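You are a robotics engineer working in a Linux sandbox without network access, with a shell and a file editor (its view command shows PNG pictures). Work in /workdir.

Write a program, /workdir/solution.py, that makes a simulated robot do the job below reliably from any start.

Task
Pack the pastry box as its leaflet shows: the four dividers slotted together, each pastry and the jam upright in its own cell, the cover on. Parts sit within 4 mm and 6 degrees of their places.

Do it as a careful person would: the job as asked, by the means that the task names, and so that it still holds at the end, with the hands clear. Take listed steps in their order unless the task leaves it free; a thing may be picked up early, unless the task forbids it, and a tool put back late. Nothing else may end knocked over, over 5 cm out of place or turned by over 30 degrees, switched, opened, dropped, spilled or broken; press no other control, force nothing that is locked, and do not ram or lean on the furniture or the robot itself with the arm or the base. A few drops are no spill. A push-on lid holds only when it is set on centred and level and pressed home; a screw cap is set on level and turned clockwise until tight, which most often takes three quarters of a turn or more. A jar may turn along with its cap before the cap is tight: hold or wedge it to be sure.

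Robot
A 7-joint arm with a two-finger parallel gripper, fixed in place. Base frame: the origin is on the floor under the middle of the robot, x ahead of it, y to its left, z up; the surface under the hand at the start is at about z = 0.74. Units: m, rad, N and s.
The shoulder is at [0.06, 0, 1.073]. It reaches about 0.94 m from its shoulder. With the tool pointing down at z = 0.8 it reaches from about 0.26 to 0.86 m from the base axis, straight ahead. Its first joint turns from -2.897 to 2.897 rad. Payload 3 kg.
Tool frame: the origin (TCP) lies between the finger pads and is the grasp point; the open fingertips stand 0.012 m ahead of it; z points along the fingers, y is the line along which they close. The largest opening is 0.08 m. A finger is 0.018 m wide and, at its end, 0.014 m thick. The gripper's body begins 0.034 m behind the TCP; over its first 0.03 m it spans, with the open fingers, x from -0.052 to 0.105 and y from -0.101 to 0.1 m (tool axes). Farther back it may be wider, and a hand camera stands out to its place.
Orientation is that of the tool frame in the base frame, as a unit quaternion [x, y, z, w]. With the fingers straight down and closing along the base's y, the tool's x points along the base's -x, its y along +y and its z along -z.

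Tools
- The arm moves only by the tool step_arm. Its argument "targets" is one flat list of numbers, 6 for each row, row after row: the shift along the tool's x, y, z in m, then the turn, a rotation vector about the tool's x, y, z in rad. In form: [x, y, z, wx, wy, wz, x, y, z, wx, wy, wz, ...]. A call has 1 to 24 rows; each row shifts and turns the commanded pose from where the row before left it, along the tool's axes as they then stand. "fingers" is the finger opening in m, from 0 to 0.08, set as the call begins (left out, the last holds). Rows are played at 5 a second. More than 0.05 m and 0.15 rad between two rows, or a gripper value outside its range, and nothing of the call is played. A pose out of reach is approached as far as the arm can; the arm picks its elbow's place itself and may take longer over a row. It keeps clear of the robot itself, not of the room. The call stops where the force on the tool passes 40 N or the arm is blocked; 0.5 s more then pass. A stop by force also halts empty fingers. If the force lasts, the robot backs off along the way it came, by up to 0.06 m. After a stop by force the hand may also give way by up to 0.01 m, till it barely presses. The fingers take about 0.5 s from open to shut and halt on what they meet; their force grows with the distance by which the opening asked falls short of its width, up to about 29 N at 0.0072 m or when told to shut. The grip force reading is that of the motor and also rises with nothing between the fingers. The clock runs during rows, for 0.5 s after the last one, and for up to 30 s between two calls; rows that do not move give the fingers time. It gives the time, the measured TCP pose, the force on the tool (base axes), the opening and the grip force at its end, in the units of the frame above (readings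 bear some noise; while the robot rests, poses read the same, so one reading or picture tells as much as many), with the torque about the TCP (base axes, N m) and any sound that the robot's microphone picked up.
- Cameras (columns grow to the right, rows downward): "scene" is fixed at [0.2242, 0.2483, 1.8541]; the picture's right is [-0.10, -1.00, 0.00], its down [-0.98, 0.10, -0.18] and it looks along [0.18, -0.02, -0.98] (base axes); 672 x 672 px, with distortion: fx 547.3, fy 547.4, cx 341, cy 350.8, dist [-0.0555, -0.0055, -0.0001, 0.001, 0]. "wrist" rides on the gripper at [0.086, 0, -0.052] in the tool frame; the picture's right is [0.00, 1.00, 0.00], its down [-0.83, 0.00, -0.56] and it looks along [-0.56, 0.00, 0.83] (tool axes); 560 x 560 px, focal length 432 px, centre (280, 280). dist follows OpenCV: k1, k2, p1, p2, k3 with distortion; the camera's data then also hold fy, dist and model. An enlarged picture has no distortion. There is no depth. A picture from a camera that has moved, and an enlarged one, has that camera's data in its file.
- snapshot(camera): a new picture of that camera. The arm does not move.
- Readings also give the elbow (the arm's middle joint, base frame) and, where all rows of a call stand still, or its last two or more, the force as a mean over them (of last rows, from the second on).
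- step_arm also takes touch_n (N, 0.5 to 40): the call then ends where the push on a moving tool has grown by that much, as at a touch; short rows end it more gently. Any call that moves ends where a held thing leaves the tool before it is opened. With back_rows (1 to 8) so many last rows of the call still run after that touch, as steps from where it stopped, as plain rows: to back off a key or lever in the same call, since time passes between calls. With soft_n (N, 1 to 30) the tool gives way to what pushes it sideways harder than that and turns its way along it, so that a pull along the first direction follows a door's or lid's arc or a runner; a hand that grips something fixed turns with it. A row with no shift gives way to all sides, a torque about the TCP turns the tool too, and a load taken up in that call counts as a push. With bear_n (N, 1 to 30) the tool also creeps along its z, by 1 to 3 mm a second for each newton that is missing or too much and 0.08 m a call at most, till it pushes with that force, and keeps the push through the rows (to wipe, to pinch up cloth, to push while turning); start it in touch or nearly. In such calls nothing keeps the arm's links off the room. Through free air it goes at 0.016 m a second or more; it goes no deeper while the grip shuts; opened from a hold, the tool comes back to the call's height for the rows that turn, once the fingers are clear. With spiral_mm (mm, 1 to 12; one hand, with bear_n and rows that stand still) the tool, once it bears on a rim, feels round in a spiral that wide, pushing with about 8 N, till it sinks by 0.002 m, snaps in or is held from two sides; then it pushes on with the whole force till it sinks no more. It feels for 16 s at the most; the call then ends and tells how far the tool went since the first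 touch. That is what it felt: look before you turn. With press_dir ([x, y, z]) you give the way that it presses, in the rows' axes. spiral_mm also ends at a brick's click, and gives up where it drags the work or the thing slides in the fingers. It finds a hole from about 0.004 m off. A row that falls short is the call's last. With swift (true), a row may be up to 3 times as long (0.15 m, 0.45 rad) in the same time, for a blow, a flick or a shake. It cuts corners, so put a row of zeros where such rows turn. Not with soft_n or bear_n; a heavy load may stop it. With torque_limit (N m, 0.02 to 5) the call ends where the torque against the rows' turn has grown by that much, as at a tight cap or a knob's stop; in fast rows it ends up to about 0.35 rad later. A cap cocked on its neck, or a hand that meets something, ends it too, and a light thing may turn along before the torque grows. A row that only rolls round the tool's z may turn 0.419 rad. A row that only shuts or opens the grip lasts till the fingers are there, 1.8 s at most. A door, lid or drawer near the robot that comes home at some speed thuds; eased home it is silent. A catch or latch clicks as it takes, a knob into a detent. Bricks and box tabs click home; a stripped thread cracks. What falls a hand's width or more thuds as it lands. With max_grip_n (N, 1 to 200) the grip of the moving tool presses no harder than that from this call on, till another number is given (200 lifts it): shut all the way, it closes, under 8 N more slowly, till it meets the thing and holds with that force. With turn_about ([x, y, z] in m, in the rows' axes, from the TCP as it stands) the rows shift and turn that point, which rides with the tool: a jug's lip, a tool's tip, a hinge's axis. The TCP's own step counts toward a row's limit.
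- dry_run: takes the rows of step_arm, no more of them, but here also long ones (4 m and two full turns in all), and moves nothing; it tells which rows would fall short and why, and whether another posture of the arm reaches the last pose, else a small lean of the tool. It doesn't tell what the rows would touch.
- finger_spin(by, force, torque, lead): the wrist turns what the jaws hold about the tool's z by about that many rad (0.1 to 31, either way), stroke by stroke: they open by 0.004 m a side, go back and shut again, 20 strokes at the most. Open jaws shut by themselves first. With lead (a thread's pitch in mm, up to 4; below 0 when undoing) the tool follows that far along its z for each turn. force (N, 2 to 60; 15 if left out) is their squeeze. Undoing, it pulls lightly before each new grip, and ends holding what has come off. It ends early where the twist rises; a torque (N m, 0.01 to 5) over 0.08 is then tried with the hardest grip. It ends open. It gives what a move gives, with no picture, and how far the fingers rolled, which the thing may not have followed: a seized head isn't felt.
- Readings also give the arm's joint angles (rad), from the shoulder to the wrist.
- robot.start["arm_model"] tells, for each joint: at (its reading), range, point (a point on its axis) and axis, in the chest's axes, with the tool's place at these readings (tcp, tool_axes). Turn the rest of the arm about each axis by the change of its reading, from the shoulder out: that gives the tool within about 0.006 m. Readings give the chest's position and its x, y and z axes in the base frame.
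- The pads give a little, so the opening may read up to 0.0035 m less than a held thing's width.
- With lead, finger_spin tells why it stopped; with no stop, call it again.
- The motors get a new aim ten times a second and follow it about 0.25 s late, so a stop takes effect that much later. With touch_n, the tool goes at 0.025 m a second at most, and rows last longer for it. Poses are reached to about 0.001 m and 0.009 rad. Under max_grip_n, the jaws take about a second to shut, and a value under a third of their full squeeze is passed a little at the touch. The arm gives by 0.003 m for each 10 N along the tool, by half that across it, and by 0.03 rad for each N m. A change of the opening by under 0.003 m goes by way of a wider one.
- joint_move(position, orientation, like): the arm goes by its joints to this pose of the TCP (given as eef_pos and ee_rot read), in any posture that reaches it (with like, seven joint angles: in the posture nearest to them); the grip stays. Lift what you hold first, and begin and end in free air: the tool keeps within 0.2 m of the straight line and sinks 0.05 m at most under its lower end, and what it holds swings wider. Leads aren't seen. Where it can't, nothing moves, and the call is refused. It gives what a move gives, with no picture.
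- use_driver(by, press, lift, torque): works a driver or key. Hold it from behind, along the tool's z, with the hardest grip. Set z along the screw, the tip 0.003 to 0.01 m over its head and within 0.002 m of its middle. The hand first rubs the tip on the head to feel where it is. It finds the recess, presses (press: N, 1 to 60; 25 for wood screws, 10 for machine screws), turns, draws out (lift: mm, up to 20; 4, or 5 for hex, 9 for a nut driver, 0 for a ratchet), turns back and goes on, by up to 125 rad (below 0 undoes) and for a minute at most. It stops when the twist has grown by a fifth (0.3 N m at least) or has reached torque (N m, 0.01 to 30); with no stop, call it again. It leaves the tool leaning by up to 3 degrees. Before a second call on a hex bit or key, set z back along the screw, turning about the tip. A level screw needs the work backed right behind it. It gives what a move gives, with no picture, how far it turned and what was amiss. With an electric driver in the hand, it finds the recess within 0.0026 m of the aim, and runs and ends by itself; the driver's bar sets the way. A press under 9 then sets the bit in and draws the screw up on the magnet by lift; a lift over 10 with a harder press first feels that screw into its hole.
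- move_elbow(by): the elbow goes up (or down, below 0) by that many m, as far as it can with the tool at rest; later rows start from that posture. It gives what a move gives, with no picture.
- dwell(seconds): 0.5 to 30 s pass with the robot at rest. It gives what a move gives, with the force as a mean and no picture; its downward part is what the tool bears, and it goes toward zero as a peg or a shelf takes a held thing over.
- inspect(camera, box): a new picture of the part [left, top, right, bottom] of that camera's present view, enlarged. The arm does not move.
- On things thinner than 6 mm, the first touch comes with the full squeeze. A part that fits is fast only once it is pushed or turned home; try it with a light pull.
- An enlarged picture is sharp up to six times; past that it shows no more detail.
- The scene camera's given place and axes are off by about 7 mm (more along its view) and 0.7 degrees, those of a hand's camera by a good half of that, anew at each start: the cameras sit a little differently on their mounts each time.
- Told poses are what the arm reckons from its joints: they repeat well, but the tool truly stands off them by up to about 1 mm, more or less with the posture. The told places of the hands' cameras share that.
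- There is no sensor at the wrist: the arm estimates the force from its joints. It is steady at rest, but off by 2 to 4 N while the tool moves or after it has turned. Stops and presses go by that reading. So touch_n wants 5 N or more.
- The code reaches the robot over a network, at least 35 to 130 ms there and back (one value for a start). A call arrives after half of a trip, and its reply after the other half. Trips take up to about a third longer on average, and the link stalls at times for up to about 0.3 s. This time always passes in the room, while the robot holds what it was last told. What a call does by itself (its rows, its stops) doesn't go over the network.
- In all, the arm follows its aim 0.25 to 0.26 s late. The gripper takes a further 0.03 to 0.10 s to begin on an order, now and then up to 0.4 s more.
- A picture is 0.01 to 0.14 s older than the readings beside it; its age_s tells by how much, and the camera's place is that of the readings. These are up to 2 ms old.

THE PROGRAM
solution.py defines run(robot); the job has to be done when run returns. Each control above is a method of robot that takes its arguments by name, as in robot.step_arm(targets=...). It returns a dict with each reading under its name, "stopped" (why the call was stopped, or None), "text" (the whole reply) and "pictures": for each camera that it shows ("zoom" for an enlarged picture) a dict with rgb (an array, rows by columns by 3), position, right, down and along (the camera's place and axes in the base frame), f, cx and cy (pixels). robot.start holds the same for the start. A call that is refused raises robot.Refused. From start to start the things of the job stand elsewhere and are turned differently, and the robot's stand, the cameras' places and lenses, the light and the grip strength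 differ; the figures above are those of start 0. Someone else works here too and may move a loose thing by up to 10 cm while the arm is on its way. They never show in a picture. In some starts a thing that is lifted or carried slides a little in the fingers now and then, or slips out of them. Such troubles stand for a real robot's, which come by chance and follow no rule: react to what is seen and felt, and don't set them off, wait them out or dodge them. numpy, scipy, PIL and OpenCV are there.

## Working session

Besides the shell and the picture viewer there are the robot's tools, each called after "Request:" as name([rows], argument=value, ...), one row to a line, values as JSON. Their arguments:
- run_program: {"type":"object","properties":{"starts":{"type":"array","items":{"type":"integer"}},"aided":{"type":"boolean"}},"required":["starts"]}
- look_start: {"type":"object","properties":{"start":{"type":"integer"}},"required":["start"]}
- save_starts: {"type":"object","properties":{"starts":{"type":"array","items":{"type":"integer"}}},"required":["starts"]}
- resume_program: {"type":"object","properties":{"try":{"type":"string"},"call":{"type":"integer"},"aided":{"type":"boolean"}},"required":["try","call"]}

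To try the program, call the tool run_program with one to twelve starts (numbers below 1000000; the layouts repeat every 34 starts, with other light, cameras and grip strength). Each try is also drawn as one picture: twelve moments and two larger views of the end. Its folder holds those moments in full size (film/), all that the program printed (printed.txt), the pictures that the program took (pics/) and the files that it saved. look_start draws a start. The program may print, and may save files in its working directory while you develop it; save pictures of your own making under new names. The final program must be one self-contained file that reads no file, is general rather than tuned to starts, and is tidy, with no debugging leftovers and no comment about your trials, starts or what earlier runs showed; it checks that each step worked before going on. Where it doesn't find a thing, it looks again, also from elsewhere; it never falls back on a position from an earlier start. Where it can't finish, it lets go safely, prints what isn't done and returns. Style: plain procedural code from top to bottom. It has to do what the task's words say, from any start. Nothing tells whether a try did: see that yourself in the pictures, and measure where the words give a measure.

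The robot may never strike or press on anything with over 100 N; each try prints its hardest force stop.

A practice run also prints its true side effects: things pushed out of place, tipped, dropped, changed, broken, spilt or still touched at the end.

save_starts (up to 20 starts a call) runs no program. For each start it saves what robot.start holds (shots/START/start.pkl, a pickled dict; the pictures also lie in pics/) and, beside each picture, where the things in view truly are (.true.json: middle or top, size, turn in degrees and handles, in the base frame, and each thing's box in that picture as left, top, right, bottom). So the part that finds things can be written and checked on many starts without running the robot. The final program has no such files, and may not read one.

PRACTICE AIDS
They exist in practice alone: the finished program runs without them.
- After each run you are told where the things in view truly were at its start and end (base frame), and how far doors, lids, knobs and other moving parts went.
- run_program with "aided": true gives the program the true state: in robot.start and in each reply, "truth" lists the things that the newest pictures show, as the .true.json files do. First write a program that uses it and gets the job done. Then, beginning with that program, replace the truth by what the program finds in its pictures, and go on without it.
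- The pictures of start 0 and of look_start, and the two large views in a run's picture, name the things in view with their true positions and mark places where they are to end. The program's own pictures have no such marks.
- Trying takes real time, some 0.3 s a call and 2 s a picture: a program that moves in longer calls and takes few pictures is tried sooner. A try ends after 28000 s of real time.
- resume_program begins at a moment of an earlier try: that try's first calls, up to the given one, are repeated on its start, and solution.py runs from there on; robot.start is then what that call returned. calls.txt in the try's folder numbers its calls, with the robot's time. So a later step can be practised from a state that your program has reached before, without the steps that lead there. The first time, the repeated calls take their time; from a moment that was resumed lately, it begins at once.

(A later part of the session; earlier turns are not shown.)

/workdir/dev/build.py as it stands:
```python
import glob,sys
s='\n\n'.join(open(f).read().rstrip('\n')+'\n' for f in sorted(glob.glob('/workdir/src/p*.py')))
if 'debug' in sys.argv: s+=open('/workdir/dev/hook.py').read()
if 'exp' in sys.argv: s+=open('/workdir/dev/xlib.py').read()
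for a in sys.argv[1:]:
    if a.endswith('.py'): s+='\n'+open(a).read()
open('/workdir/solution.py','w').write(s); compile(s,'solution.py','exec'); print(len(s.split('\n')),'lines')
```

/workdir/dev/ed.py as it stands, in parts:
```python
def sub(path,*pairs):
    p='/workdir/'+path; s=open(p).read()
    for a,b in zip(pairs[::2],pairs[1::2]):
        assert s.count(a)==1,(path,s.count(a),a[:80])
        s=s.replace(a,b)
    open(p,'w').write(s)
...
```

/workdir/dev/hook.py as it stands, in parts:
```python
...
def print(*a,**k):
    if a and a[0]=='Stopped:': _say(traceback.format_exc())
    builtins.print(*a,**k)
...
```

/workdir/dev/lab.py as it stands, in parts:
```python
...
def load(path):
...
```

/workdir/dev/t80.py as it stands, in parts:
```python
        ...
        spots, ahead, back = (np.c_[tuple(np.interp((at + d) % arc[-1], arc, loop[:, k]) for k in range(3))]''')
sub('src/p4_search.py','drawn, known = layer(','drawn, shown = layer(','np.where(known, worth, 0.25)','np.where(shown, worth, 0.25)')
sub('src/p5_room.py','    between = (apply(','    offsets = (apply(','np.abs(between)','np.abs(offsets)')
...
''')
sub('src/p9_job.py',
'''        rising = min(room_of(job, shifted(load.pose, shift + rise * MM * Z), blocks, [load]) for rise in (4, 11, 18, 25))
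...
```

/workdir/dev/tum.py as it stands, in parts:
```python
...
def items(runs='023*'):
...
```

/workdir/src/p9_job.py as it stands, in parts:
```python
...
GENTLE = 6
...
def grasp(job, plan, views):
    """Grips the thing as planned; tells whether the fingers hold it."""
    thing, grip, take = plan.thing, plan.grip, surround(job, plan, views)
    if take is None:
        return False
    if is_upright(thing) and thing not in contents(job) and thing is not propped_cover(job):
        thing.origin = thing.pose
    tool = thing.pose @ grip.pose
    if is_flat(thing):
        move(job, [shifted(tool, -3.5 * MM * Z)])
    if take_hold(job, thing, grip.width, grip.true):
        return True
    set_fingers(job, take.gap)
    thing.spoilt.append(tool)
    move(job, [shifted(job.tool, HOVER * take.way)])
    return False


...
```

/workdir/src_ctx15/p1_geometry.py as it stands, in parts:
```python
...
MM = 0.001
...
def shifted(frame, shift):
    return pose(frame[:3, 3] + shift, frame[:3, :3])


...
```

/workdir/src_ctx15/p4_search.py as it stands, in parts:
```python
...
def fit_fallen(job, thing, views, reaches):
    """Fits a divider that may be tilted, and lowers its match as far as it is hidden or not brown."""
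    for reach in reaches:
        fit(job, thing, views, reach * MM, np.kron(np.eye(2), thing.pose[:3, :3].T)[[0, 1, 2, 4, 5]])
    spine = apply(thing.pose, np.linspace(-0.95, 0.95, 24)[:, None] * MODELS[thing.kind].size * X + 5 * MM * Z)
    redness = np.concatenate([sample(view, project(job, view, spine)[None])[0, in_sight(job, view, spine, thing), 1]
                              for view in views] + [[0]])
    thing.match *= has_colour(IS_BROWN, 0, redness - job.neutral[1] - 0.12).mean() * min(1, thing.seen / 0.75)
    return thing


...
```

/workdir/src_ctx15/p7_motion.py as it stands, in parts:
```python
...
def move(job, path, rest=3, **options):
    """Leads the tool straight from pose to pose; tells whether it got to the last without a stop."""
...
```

```bash
cd /workdir && python - <<'EOF'
exec(open('dev/ed.py').read())
EOF
cat dev/ed.py; for s in 5750 5834 5819; do grep -n -B4 -A4 "force" runs/038_start$s/debug.txt | cut -c1-230 | head -30; echo; done; sed -n 1,140p src/p6_plans.py
```

```text
def sub(path,*pairs):
    p='/workdir/'+path; s=open(p).read()
    for a,b in zip(pairs[::2],pairs[1::2]):
        assert s.count(a)==1,(path,s.count(a),a[:80])
        s=s.replace(a,b)
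    open(p,'w').write(s)
def between(path,a,b,new):
    p='/workdir/'+path; s=open(p).read(); i=s.index(a); j=s.index(b,i+1) if b else len(s)
    open(p,'w').write(s[:i]+new+s[j:])
98-206  487   = side_step True 
99-206  487   grasp long @[283 611 742] m0.95 s0.89 err[0 1 1] -0deg tilt90 u14 tip-5 across90 lean0 spin-2.0 r0.64 cost1.8 gap31 TUMBLED90 PARK[0.139 0.704] t90
100-208  491     refit approach True long @[283 611 742] m0.90 s0.81 err[0 1 1] -1deg tilt90 moved 0.3 0.1
101-208  491     refit approach True long @[283 611 742] m0.94 s0.89 err[0 1 1] -1deg tilt90 moved 0.1 0.0
102:212  498     STOP stopped in row 3: the force on the tool passed its limit at 40 N (the  [0.2935 0.6007 0.7523] [0.1 1.4 -0.9] 0.031
103-214  501   = grasp True gap 19.4 (8s)
104-228  527     TRUE long divider now [0.138, 0.706, 0.761] 135.0 1 nearest old 10 mm
105:229  528     STOP stopped in row 2: the force on the tool changed by as much as was aske [0.1282 0.7152 0.7608] [-1.6 -0.3 1.5] 0.0029
106:231  530     STOP stopped in row 2: the force on the tool changed by as much as was aske [0.1292 0.7156 0.7600] [-0.4 -0.4 -1.1] 0.0079
107-234  534   = stand_up True gap 2.5 long @[140 705 805] m0.94 s0.89 err[2 -2 -5] -0deg tilt3 (23s)
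108-236  537   refit check_box True box@[239 439 740] m0.97 s0.35 err[-0 1 1] -1deg moved 0.4 0.0
109-238  541   line_up 1 [0.2 -0.3] [-0.2 0.0]
110:239  543   STOP stopped in row 8: the force on the tool changed by as much as was aske [0.2684 0.4445 0.7761] [-0.4 -0.8 -0.1] 0.0022
111-241  546   line_up 1 [-0.2 -1.1] [-0.2 -0.0]
112:242  547   STOP stopped in row 5: the force on the tool changed by as much as was aske [0.2687 0.4461 0.7756] [-1.9 0.4 2.3] 0.0022
113-245  551   line_up 2 [0.8 1.9] [-0.1 0.1]
114:246  552   STOP stopped in row 5: the force on the tool changed by as much as was aske [0.2671 0.4432 0.7736] [-1.3 1.8 -1.3] 0.0022
115-248  555   line_up 1 [0.8 -1.8] [-0.2 -0.2]
116:249  557   STOP stopped in row 9: the force on the tool changed by as much as was aske [0.2671 0.4449 0.7627] [1.1 1.5 2.0] 0.0022
117-250  558   = ease_in True drop 0.0 off [-1.2 0.5 -0.5] F [1.0 1.6 1.9] (16s)
118-253  561     refit stands True box@[240 441 740] m0.95 s0.45 err[-0 1 1] -0deg moved 2.1 0.3
119-253  561     refit stands True long @[264 434 753] m0.78 s0.72 err[-0 1 0] -0deg moved 1.1 0.2
120-256  565     refit check_laid True box@[240 441 740] m0.74 s0.81 err[0 1 1] -0deg moved 0.6 0.0
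--
140-284  609     refit approach True short@[194 760 752] m0.80 s0.90 err[0 0 0] -0deg moved 0.1 0.0
141-289  618   = grasp True gap 2.2 (6s)
142-294  626   refit check_box True box@[240 441 740] m0.98 s0.39 err[-0 -0 1] -0deg moved 0.4 0.0
143-299  633   line_up 4 [-0.3 -0.2] [-0.3 -0.2]
144:300  636   STOP stopped in row 10: the force on the tool changed by as much as was ask [0.2390 0.4078 0.7669] [-0.1 -2.5 0.5] 0.0022
145-305  642   line_up 4 [1.1 0.1] [-0.2 0.3]

30- 46  125     refit approach True cover@[47 638 740] m0.70 s0.54 err[-1 -1 -0] 0deg moved 0.2 0.0
31- 51  134   = grasp True gap 2.2 (21s)
32- 56  144   refit check_box True box@[265 462 740] m0.91 s0.55 err[-1 0 0] 0deg moved 0.3 0.0
33- 59  149   line_up 2 [0.5 -0.0] [-0.2 -0.0]
34: 60  153   STOP stopped in row 14: the force on the tool changed by as much as was ask [0.2773 0.4394 0.7633] [1.2 0.5 0.9] 0.0022
35- 61  154   = ease_in True drop 0.0 off [0.5 0.6 0.2] F [1.3 0.7 0.9] (10s)
36- 64  157     refit stands True box@[265 463 740] m0.98 s0.58 err[-1 1 0] 0deg moved 0.2 0.0
37- 64  157     refit stands True long @[278 440 753] m0.75 s0.85 err[0 0 -0] 1deg moved 0.8 0.3
38- 69  164     refit check_laid True box@[265 462 740] m0.95 s0.92 err[-1 0 0] 0deg moved 0.4 0.0
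--
45- 74  174     refit approach True cover@[48 638 740] m0.75 s0.53 err[-0 -1 -0] 0deg moved 0.1 0.0
46- 79  183   = grasp True gap 2.2 (10s)
47- 84  192   refit check_box True box@[265 462 740] m0.92 s0.44 err[-1 0 0] 0deg moved 0.2 0.0
48- 88  199   line_up 3 [-0.4 0.1] [0.0 0.1]
49: 89  202   STOP stopped in row 14: the force on the tool changed by as much as was ask [0.2532 0.4864 0.7642] [0.1 -0.4 0.9] 0.0022
50- 90  204   = ease_in True drop 0.0 off [0.1 0.3 0.1] F [-0.1 -0.9 4.1] (11s)
51- 93  207     refit stands True box@[265 462 740] m0.98 s0.43 err[-1 0 0] 0deg moved 0.0 0.0
52- 93  207     refit stands True long @[253 486 753] m0.55 s0.85 err[-0 0 -0] 0deg moved 0.2 0.1
53- 98  214     refit check_laid True box@[265 462 740] m0.96 s0.76 err[-1 0 0] 0deg moved 0.1 0.0
--
88-162  370     refit approach True cover@[48 639 740] m0.83 s0.78 err[-0 -0 -0] 0deg moved 0.3 0.0
89-162  370     refit approach True cover@[48 638 740] m0.87 s1.00 err[-0 -1 -0] 0deg moved 0.2 0.0
90-167  380   = grasp True gap 4.6 (9s)
91-173  388   line_up 2 [-0.4 -0.1] [-0.0 0.2]
92:174  392   STOP stopped in row 15: the force on the tool changed by as much as was ask [0.0375 0.6196 0.8059] [-1.4 -1.6 1.3] 0.0046
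93-175  393   = ease_in True drop 0.0 off [0.1 0.2 0.1] F [-2.3 -1.3 0.9] (10s)
94-180  401     refit stands True cover@[38 619 740] m0.88 s1.00 err[-0 -0 -0] 0deg moved 1.0 0.1
95-180  401   = check_laid cover@[38 619 740] m0.88 s1.00 err[-0 -0 -0] 0deg aside 
96-180  401 fill 3 short divider ---------- real 570s
--

32- 70  170     refit approach True cover@[87 635 740] m0.64 s0.54 err[-1 -1 -0] 1deg moved 0.1 0.1
33- 75  178   = grasp True gap 2.4 (10s)
34- 78  184   refit check_box True box@[297 451 740] m0.97 s0.51 err[-0 1 0] 0deg moved 0.4 0.0
35- 83  192   line_up 4 [0.5 -0.8] [0.0 0.3]
36: 84  195   STOP stopped in row 12: the force on the tool changed by as much as was ask [0.2718 0.4584 0.7661] [-0.7 -0.2 -0.3] 0.0024
37- 85  196   = ease_in True drop 0.0 off [0.2 -0.4 2.3] F [-1.3 -1.4 3.7] (11s)
38- 88  199     refit stands True box@[297 451 740] m0.97 s0.56 err[-0 1 0] 0deg moved 0.2 0.0
39- 88  199     refit stands True long @[272 460 753] m0.78 s0.89 err[0 1 -0] -0deg moved 1.5 0.0
40- 93  206     refit check_laid True box@[297 450 740] m0.96 s0.88 err[-0 0 0] 0deg moved 0.3 0.0
--
47- 98  216     refit approach True cover@[87 636 740] m0.70 s0.55 err[-1 -0 -0] 1deg moved 0.0 0.0
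48-103  224   = grasp True gap 2.4 (16s)
49-106  230   refit check_box True box@[297 451 740] m0.97 s0.37 err[0 1 0] 0deg moved 0.7 0.0
50-109  235   line_up 2 [-0.3 0.2] [0.3 -0.0]
51:110  238   STOP stopped in row 14: the force on the tool changed by as much as was ask [0.3226 0.4430 0.7633] [-0.3 -2.1 1.4] 0.0024
52-111  239   = ease_in True drop 0.0 off [0.2 0.5 0.1] F [-0.4 -2.3 1.2] (21s)
53-114  242     refit stands True box@[297 451 740] m0.89 s0.41 err[-0 -0 0] 0deg moved 0.4 0.0
54-114  242     refit stands False long @[322 443 753] m0.34 s0.80 err[-12 5 9] 0deg tilt90 moved 0.0 0.0
55-117  247     refit stands True box@[297 450 740] m0.93 s0.74 err[-0 -1 0] 0deg moved 0.7 0.0
--
83-168  373   grasp long @[334 439 745] m0.69 s1.00 err[-0 1 1] 0deg tilt90 u-0 tip-5 across90 lean0 spin0.2 r0.52 cost0.2 gap31 TUMBLED90 PARK[0.208 0.703] t90
84-170  377     refit approach True long @[334 438 745] m0.78 s0.84 err[0 0 1] 0deg tilt90 moved 0.7 0.1
85-170  377     refit approach True long @[334 437 745] m0.70 s0.91 err[-0 -1 1] 0deg tilt90 moved 0.8 0.0
86-176  387   = grasp True gap 19.4 (12s)
87:180  395     STOP stopped in row 4: the force on the tool changed by as much as was aske [0.2088 0.7040 0.7615] [0.0 0.5 1.3] 0.0194
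88-189  408     TRUE long divider now [0.209, 0.704, 0.758] -45.0 0 nearest old 9 mm
89-195  416   = stand_up True gap 2.4 long @[209 704 806] m0.70 s0.91 err[0 -0 -0] 0deg (28s)
90-197  420   refit check_box True box@[298 450 740] m0.82 s0.51 err[0 0 0] 0deg moved 1.8 0.1
91-199  423   line_up 1 [-0.1 -0.1] [-0.1 -0.1]
92:200  426   STOP stopped in row 13: the force on the tool changed by as much as was ask [0.3237 0.4429 0.7613] [0.5 0.2 0.6] 0.0024

# ---------------------------------------------------------------- choosing grips

# For each kind: directions across which it can be held (degrees), its width there, the height
# that the fingertips come down to, and how much worse that hold is than the best. From ROUGH on,
# the thing may shift as the fingers close, so that such a hold serves only to set it aside.
ALL_ROUND = range(0, 180, 15)
ROUGH = 2
HOLDS = {"long divider": [([90], 3, -5, 0), ([90], 3, -1, 0.6), ([90], 3, 2.5, 1.8)],
         "short divider": [([90], 3, -5, 0), ([90], 3, -1, 0.6), ([90], 3, 2.5, 1.8)],
         "cover": [([90], 5, 55, 0), ([90], 5, 62, 0.5)],
         "croissant": [([90], 37, 14, 0), ([90], 37, 16, 0.6), ([90], 37, 9, 0),
                       ([70, 110], 39, 14.5, 2), ([60, 120], 41, 14, 2.2),
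                       ([60, 120, 45, 135], 44, 7, 2.4), ([30, 150], 50, 5, 3), ([15, 165, 0], 55, 4.5, 3.4)],
         "chocolate roll": [([90], 38, 11, 0), ([90], 38, 6, 0), ([0], 47, 13, 0.8), ([0], 47, 17, 1.5),
                            ([70, 110], 46, 10, 2), ([25, 45, 135, 155], 51, 15, 2.2)],
         "swirl": [(ALL_ROUND, 41, 18, 0), (ALL_ROUND, 41, 22, 0.8), (ALL_ROUND, 41, 13, 0), (ALL_ROUND, 41, 6, 0.2)],
         "brioche": [(ALL_ROUND, 18, 27.3, 0), (ALL_ROUND, 41, 10, 0.3), (ALL_ROUND, 41, 5, 0.3)],
         "jam": [(ALL_ROUND, 40, 22, 0), (ALL_ROUND, 40, 32, 0.5), (ALL_ROUND, 40, 12, 0.3)]}

# A roll in its cell can be taken only so high up that it slips easily.
CELL_HOLDS = {"chocolate roll": [([0], 47, 22.6, 1.9)]}

# What is hard to lift from its cell is slid between half-shut fingers: directions, widths,
# and how much farther the hand has to turn than the pastry shall.
CAGES = {"chocolate roll": [(0, 44.5, 1.3), (90, 30, 1)], "croissant": [(90, 30, 2.6)]}

PITCHES = (0, 12, -12, 24, -24, 34, -32, 42, 48)
ROLLS = (0, 7, -7, 14, -14, 21, -21, 27, -27)

# How the tool may lean to let go of a pastry that had fallen over, and how far that then has to drop.
LEANS = np.array([downward(0) @ turn(np.radians(roll) * X) @ turn(np.radians(pitch) * Y)
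                  for pitch in range(-40, 71, 10) for roll in (0, 12, -12, 24, -24)])
DROPS = np.array([max(0, -corners(pose(18 * MM * Z, lean), HAND)[:, 2].min()) for lean in LEANS])


@functools.cache
def upright_grips(kind, boxed):
    """The tool's pose in the thing's frame as the fingers close, and once it is held, since a
    divider then lies flat to the pads."""
    grips, slides = [], [0]
    if kind in DIVIDERS:
        slides = [0, 10, -10] + [s * u for u in range(22, int(MODELS[kind].size / MM) - 8, 10) for s in (-1, 1)]
    rolls = ROLLS if MODELS[kind].period and kind != "cover" else [0]
    for directions, width, tips, worse in HOLDS[kind] + boxed * CELL_HOLDS.get(kind, []):
        for across, flip, slide, pitch, roll in itertools.product(directions, (-90, 90), slides, PITCHES, rolls):
            tools = [pose(np.array([slide, 0, tips + 5]) * MM, downward(np.radians(across + flip))
                          @ turn(np.radians(lean) * X) @ turn(np.radians(pitch) * Y)) @ pose(-7 * MM * Z)
                     for lean in (roll, 0)]
            grips.append(SimpleNamespace(
                pose=tools[0], held=tools[kind in DIVIDERS], width=width * MM,
                true=kind in DIVIDERS or (roll == 0 and worse < ROUGH),
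                cost=worse + abs(slide) / 70 + abs(pitch) / (40 if pitch > 0 else 25) + abs(roll) / 12))
    return grips


def flat_grips(thing):
    """Pinches of a flat divider by its edges, with the fingertips just above what it lies on.
    Only from a plumb one near its middle can it be stood up."""
    grips, most = [], int(MODELS[thing.kind].size / MM - 7) // 14 * 14
    for slide, flip, pitch, roll in itertools.product(range(-most, most + 1, 14), (0, np.pi), (0, 25, -25), (0, 3, -3)):
        tips = apply(thing.pose, slide * MM * X) + (0.5 + 0.15 * abs(pitch)) * MM * Z
        tools = [inverse(thing.pose) @ pose(tips + 0.4 * abs(lean) * MM * Z, downward(bearing(thing.pose[:3, 0]) + flip)
                                            @ turn(np.radians(lean) * X) @ turn(np.radians(pitch) * Y))
                 @ pose(-12 * MM * Z) for lean in (roll, 0)]
        grips.append(SimpleNamespace(pose=tools[0], held=tools[1], width=20 * MM, true=pitch == 0 and abs(slide) < 45,
                                     cost=abs(slide) / 70 + abs(roll) / 3 + abs(pitch) / 12))
    return grips


def lean_costs(held):
    """What it costs to let go with each of the leans; tilted by over 45 degrees, a pastry won't fall upright."""
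    tilts = np.degrees(np.arccos(np.clip(LEANS[:, 2] @ held[2, :3], -1, 1)))
    return np.interp(tilts, (0, 25, 45, 60, 105, 130, 180), (0, 0.4, 1.5, 3, 3.4, 5, 6)) + DROPS / (25 * MM)


def pinch(points, aside, depth):
    """Where the pads touch these points, given in the tool's axes, or None if they would slip off."""
    reached = (np.abs(points[:, 0] - aside) < 8 * MM) & (points[:, 2] < depth) & (points[:, 2] > depth - 18 * MM)
    passed = (np.abs(points[:, 0] - aside) < 11 * MM) & (points[:, 2] < depth + 4 * MM)
    if reached.sum() < 20 or np.ptp(points[passed, 1]) > np.ptp(points[reached, 1]) + 1.3 * MM:
        return None
    points = points[reached]
    return [np.average(points, 0, np.exp((side * points[:, 1] - max(side * points[:, 1])) / (0.3 * MM)))
            for side in (-1, 1)]


def pinches(job, thing):
    """Grips across a pastry, however it lies; the best let the hand set it down upright."""
    grips = []
    for heading, roll, pitch in itertools.product(range(0, 360, 15), ROLLS, PITCHES):
        axes = (thing.pose[:3, :3].T @ downward(np.radians(heading))
                @ turn(np.radians(roll) * X) @ turn(np.radians(pitch) * Y))
        above = thing.pose @ pose(WAIST, axes) @ pose(-15 * MM * Z)
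        if strain(above) > 1.3 or room_for_hand(job, above, 0.04, [thing]) < -4 * MM:
            continue
        points, cost = (crust(thing.kind) - WAIST) @ axes, lean_costs(axes).min() + abs(pitch) / 100 + abs(roll) / 25
        for aside, depth in itertools.product((0, 6, -6, 12, -12), (9, 4, 0, -4, -8)):
            if touches := pinch(points, aside * MM, depth * MM):
                line, middle = touches[1] - touches[0], np.mean(touches, axis=0)
                askew, off = np.arccos(unit(line)[1]), np.hypot(*middle[::2])
                if askew < 0.35 and 15 * MM < line[1] < 60 * MM:
                    tool = pose(WAIST, axes) @ pose((aside * MM, middle[1], (depth - 12) * MM))
                    grips.append(SimpleNamespace(
                        pose=tool, held=tool, width=line[1], true=False,
                        cost=cost + 4 * askew + off / (20 * MM) + (9 - depth) ** 2 / 150 + abs(aside) / 25))
    return sorted(grips, key=lambda grip: grip.cost)


def grips_of(job, thing):
    """The usual ways to hold a thing as it lies, best first."""
    if is_flat(thing):
        return sorted(flat_grips(thing), key=lambda grip: grip.cost)
    if thing.kind in PASTRIES and not is_upright(thing):
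        return []
    return sorted(upright_grips(thing.kind, thing in contents(job)), key=lambda grip: grip.cost)


def tightness(room):
    """What it costs to work with so little room."""
    return np.inf if room < 0.7 * MM else max(0, 1 - room / (5 * MM)) ** 2 * 2


def is_spoilt(thing, grip):
    """Whether a grip much like this has failed on the thing where it lies now."""
    differences = (apart(thing.pose @ grip.pose, tool) for tool in thing.spoilt)
    return any(far < 5 * MM and angle < 0.3 for far, angle in differences)


def taking(job, thing, grip):
    """How to come at the thing for this grip without catching anything else between the fingers, or None."""
    tool, without, best = thing.pose @ grip.pose, [thing], None
    cost = strain(tool)
    if cost > 1 or room_for_hand(job, tool, grip.width - 2 * MM, without) < 0.7 * MM:
        return None
    for play, narrow in ((16 * MM, 0), (11 * MM, 0.3), (7 * MM, 0.8)):
        gap = grip.width + play * (0.7 if thing.kind in DIVIDERS else 1)
        room = room_for_hand(job, tool, gap, without)
        if room < 0.7 * MM:
            continue
        above, back = (min(room_for_hand(job, shifted(tool, d * way), gap, without)
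```

```bash
cd /workdir && python - <<'EOF'
import pickle,numpy as np
np.set_printoptions(precision=4,suppress=True,linewidth=200)
for s in (5750,5834,5819):
    L=pickle.load(open(f'runs/038_start{s}/calls.pkl','rb'))
    for i,(n,k,r) in enumerate(L):
        if r.get('stopped') and '40 N' in r['stopped']:
            print(s,i,r['stopped'])
            for j in range(i-2,i+2):
                n,k,r=L[j]; t=np.array(k.get('targets',[0]*6)).reshape(-1,6)
                print('  ',j,n,{a:b for a,b in k.items() if a!='targets'},len(t),t.sum(0)[:3]*1000,r.get('eef_pos'),r.get('wrist_force'),r.get('finger_gap'))
EOF
grep -h "hardest" runs/038_start*/printed.txt | head
```

```text
5750 212 stopped in row 3: the force on the tool passed its limit at 40 N (the readings are from after the stop); the commanded pose is now the measured one
   210 step_arm {'fingers': 0.0312, 'max_grip_n': 200} 3 [0. 0. 0.] [0.2938, 0.601, 0.8244] [2.5, -0.3, 4.6] 0.031
   211 step_arm {'touch_n': 6} 5 [ 0.1424 -0.2552 70.0567] [0.2933, 0.6006, 0.7545] [1.1, 3.1, 1.0] 0.031
   212 step_arm {} 4 [0.1184 0.173  3.5879] [0.2935, 0.6007, 0.7523] [0.1, 1.4, -0.9] 0.031
   213 step_arm {'fingers': 0.0, 'max_grip_n': 12} 3 [0. 0. 0.] [0.2936, 0.6008, 0.7523] [0.0, 0.9, -0.8] 0.0194
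5834 231 stopped in row 1: the force on the tool passed its limit at 40 N (the readings are from after the stop); the commanded pose is now the measured one
   229 step_arm {'touch_n': 6} 5 [-0.0337 -0.2987 70.0803] [0.3215, 0.6157, 0.7538] [-0.9, 1.5, 1.1] 0.0317
   230 step_arm {} 4 [ 0.1113 -0.0906  3.4533] [0.3218, 0.6161, 0.752] [-0.3, 1.6, 4.2] 0.0317
   231 step_arm {'fingers': 0.0, 'max_grip_n': 12} 3 [0. 0. 0.] [0.3217, 0.6159, 0.752] [-1.4, 1.1, 1.8] 0.02
   232 step_arm {} 1 [0. 0. 0.] [0.3217, 0.6159, 0.752] [-1.2, 1.6, 1.5] 0.02
5819 318 stopped in row 2: the force on the tool passed its limit at 40 N (the readings are from after the stop); the commanded pose is now the measured one
   316 step_arm {'fingers': 0.0312, 'max_grip_n': 200} 3 [0. 0. 0.] [0.317, 0.6376, 0.8238] [-0.9, 0.0, -0.8] 0.0309
   317 step_arm {'touch_n': 6} 5 [ 0.0751  0.1807 69.8461] [0.3172, 0.6376, 0.7546] [-0.5, -0.6, 0.5] 0.0309
   318 step_arm {} 4 [0.0567 0.0859 3.7807] [0.3169, 0.6374, 0.7525] [0.5, -0.1, 0.3] 0.0309
   319 step_arm {'fingers': 0.0, 'max_grip_n': 12} 3 [0. 0. 0.] [0.3168, 0.6375, 0.7525] [0.3, 0.0, -0.3] 0.0194
```

```bash
cd /workdir && python - <<'EOF'
exec(open('dev/ed.py').read())
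sub('src/p9_job.py','''        move(job, [shifted(tool, -3.5 * MM * Z)])
''','''        move(job, [shifted(tool, -depth * MM * Z) for depth in np.linspace(0.7, 3.5, 5)], touch_n=2 * GENTLE)
''')
sub('src/p4_search.py','''redness - job.neutral[1] - 0.12).mean() * min''','''redness - job.neutral[1] - 0.06).mean() * min''')
EOF
grep -v "refit\|line_up" runs/038_start5762/debug.txt | cut -c1-190 | sed -n 12,90p
```

```text
 38   70   found jam@[564 16 740] m0.88 s0.94 err[-0 -0 0] 
 38   70   found crois@[751 168 742] m0.86 s0.95 err[-1 -0 1] 1deg 
 38   70   found choco@[579 218 742] m0.84 s1.00 err[-0 -0 0] -1deg 
 38   70   found choco@[643 288 742] m0.82 s1.00 err[0 -1 0] -1deg 
 38   70   found brioc@[429 252 740] m0.81 s1.00 err[-0 -0 1] 
 38   70   found swirl@[678 91 742] m0.75 s1.00 err[-1 -1 1] 
 38   70 = get_bearings missing ['long divider', 'short divider'] (197s)
 38   70 find_missing long divider lost []
 44  113   found rack@[361 643 740] m0.91 s1.00  
 44  113   found short@[393 675 752] m0.88 s0.88 err[1 0 0] 0deg 
 44  113   found short@[371 654 752] m0.88 s0.86 err[0 -0 0] 0deg 
 44  113   found long @[329 612 752] m0.85 s0.93 err[-0 -0 0] -0deg 
 44  113   found long @[350 633 752] m0.79 s0.88 err[0 0 0] -0deg 
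 44  113 = find_missing [] (30s)
 44  113 fill 0 long divider ---------- real 227s
 47  119   grasp long @[350 634 752] m0.81 s0.85 err[-0 1 0] 0deg u0 tip-1 across90 lean0 spin1.2 r0.70 cost0.6 gap14 
 54  131   = grasp True gap 2.2 (10s)
 61  145   STOP stopped in row 14: the force on the tool changed by as much as was ask [0.5230 0.4187 0.7648] [-1.9 1.0 1.5] 0.0022
 62  146   = ease_in True drop 0.0 off [0.6 0.6 0.0] F [-1.7 1.2 1.4] (9s)
 68  153     dividers 0.82/0.77
 68  153   = check_laid long @[522 420 753] m0.82 s0.77 err[0 1 0] -0deg misfit 0.52 off [-0.6 0.7 -0.0] 0.1 (4s)
 68  153 fill 1 long divider ---------- real 273s
 71  158   grasp long @[328 612 752] m0.71 s0.86 err[-1 0 0] -0deg u-52 tip-1 across90 lean0 spin1.3 r0.65 cost1.7 gap14 
 78  171   = grasp True gap 2.2 (9s)
 82  176   TRUE long divider now [0.32, 0.603, 0.749] -42.0 90 nearest old 13 mm
 84  180   lose long @[324 608 772] m0.75 s1.00 err[4 5 23] -3deg tilt90
 84  180   SABOTAGE drop long divider mode 0 roll 0.22
 84  180 find_missing long divider lost ['long divider']
 94  198   found rack@[361 644 740] m0.76 s0.92  
121  296   found rack@[361 643 740] m0.74 s0.96  
200  581 = find_missing ['long divider'] (588s)
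200  581 SABOTAGE result [('long ', 90)]
200  581 fill 1 long divider ---------- real 883s
200  581   = side_step False 
200  581 find_missing long divider lost ['long divider']
208  613   found rack@[361 643 740] m0.79 s0.97  
233  706   found rack@[361 643 740] m0.75 s0.97  
270  839   found long @[321 603 750] m0.71 s1.00 err[1 0 1] -0deg tilt90 TUMBLED90
270  839 = find_missing [] (243s)
270  839 SABOTAGE result [('long ', 90)]
270  839 fill 1 long divider ---------- real 1126s
270  839   = side_step True 
273  864   = side_step True 
273  864   grasp cover@[209 549 740] m0.89 s1.00 err[0 0 0] 0deg u0 tip55 across90 lean0 spin2.7 r0.57 cost0.0 gap21 PARK[0.170 0.549] t0
280  877   = grasp True gap 4.6 (6s)
290  893   = ease_in True drop 0.0 off [0.2 0.0 -0.2] F [-0.5 0.9 3.4] (11s)
295  901   = check_laid cover@[171 549 740] m0.90 s1.00 err[-0 0 0] -0deg aside (4s)
295  901 fill 1 long divider ---------- real 1166s
295  901   = side_step True 
299  912   = side_step True 
299  912   grasp long @[320 603 750] m0.93 s0.89 err[0 -0 1] -0deg tilt90 u-0 tip-5 across90 lean0 spin-1.9 r0.66 cost0.9 gap31 TUMBLED90 PARK[0.324 0.589] t90
307  926   = grasp True gap 19.3 (7s)
323  953     TRUE long divider now [0.324, 0.589, 0.76] 135.0 0 nearest old 10 mm
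329  961   = stand_up True gap 2.3 long @[324 590 806] m0.93 s0.89 err[-1 1 1] -0deg (28s)
335  973   STOP stopped in row 13: the force on the tool changed by as much as was ask [0.4828 0.3830 0.7597] [-0.6 -2.0 -0.4] 0.0023
336  974   = ease_in True drop 0.0 off [0.1 0.2 -0.1] F [-0.4 -1.6 -0.6] (7s)
342  981     dividers 0.83/0.83 0.79/0.87
342  981   = check_laid long @[483 383 753] m0.79 s0.87 err[0 1 0] -0deg misfit 0.22 off [0.2 -0.1 0.0] 0.4 
342  981 fill 2 short divider ---------- real 1224s
345  986   grasp short@[371 654 752] m0.86 s0.86 err[0 0 0] -0deg u0 tip-5 across90 lean0 spin1.2 r0.72 cost0.0 gap14 
354 1001   = grasp True gap 2.3 (7s)
363 1018   = ease_in True drop 0.0 off [0.0 0.2 -0.3] F [1.7 -0.6 2.9] (11s)
371 1028     dividers 0.82/0.71 0.76/0.91 0.79/0.98
371 1028   = check_laid short@[481 424 753] m0.82 s0.71 err[-0 -0 0] 0deg misfit 0.08 off [-0.2 0.3 -0.0] -0.3 (7s)
371 1028 fill 3 short divider ---------- real 1266s
375 1036   grasp short@[392 675 752] m0.87 s0.86 err[0 0 0] -0deg u0 tip-5 across90 lean7 spin1.2 r0.75 cost1.1 gap14 
382 1048   = grasp True gap 2.3 (11s)
392 1067   STOP stopped in row 13: the force on the tool changed by as much as was ask [0.5242 0.3772 0.7604] [1.9 1.0 1.0] 0.0023
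393 1068   = ease_in True drop 0.0 off [0.1 -0.1 0.3] F [2.3 0.3 0.1] (16s)
401 1077     dividers 0.84/0.68 0.71/0.84 0.83/0.92 0.80/0.95
401 1077   = check_laid short@[524 377 753] m0.84 s0.68 err[-0 -0 0] -1deg misfit 0.07 off [-0.3 -0.2 0.0] -0.0 (6s)
401 1077 TRUTH ? 'types.SimpleNamespace' object has no attribute 'last'
401 1077 END real 1323s
```

```bash
cd /workdir && awk '$1>=225' runs/038_start5834/debug.txt | cut -c1-200 | head -50
```

```text
226  521     refit approach True short@[302 635 741] m0.92 s0.77 err[-0 -1 0] 0deg tilt90 moved 0.6 0.1
226  521     refit approach True short@[301 635 741] m0.91 s0.90 err[-1 -1 0] 0deg tilt90 moved 0.2 0.0
231  530     STOP stopped in row 1: the force on the tool passed its limit at 40 N (the  [0.3217 0.6159 0.7520] [-1.4 1.1 1.8] 0.02
232  531   = grasp True gap 20.0 (7s)
246  558     TRUE short divider now [0.138, 0.702, 0.76] 135.0 180 nearest old 10 mm
252  566   = stand_up True gap 2.9 short@[138 704 805] m0.91 s0.90 err[-0 -0 -1] -0deg (26s)
252  566   put_away held
259  577     line_up 4 [0.4 -0.1] [0.2 0.1]
261  582     = ease_in True drop 0.0 off [0.0 -0.1 -0.1] F [0.8 -0.8 2.3] (13s)
264  585       refit stands True short@[303 634 750] m0.75 s0.78 err[1 -1 -0] 0deg moved 1.3 0.1
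267  590       refit check_laid True box@[266 462 740] m0.95 s0.33 err[-0 -0 0] 0deg moved 0.6 0.0
267  590       dividers 0.85/0.41 0.91/0.84 0.75/0.54
267  590     = check_laid short@[303 634 750] m0.75 s0.78 err[1 -1 -0] 0deg aside 
267  590 fill 3 short divider ---------- real 750s
270  593   grasp short@[302 635 750] m0.89 s0.85 err[-0 0 -0] 0deg u0 tip-5 across90 lean0 spin1.2 r0.68 cost0.0 gap14 
272  596     refit approach True short@[302 635 750] m0.86 s0.90 err[-0 0 -0] 0deg moved 0.3 0.1
272  596     refit approach True short@[302 635 750] m0.88 s0.90 err[-0 0 -0] 0deg moved 0.1 0.0
277  605   = grasp True gap 2.4 (7s)
280  610   refit check_box True box@[265 463 740] m0.90 s0.33 err[-1 1 0] 0deg moved 0.8 0.0
283  615   line_up 2 [-0.3 -0.3] [0.0 -0.0]
285  620   = ease_in True drop 0.0 off [-0.2 -0.1 -0.2] F [0.0 0.9 1.5] (8s)
288  622     refit stands True box@[265 462 740] m0.89 s0.43 err[-1 0 0] 0deg moved 0.3 0.0
288  622     refit stands True short@[238 447 753] m0.86 s0.75 err[-0 -1 -0] 0deg moved 0.7 0.1
291  627     refit check_laid True box@[265 462 740] m0.88 s0.67 err[-1 -0 0] 0deg moved 0.7 0.1
291  627     dividers 0.83/0.80 0.81/0.84 0.76/0.97 0.87/0.80
291  627   = check_laid short@[237 446 753] m0.87 s0.80 err[-1 -2 -0] 0deg misfit 0.19 off [0.7 -0.2 -0.0] 0.2 
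291  627 TRUTH ? 'types.SimpleNamespace' object has no attribute 'last'
291  627 END real 776s
```

```bash
cd /workdir && python dev/build.py debug dev/x15.py
```

```text
2445 lines
```

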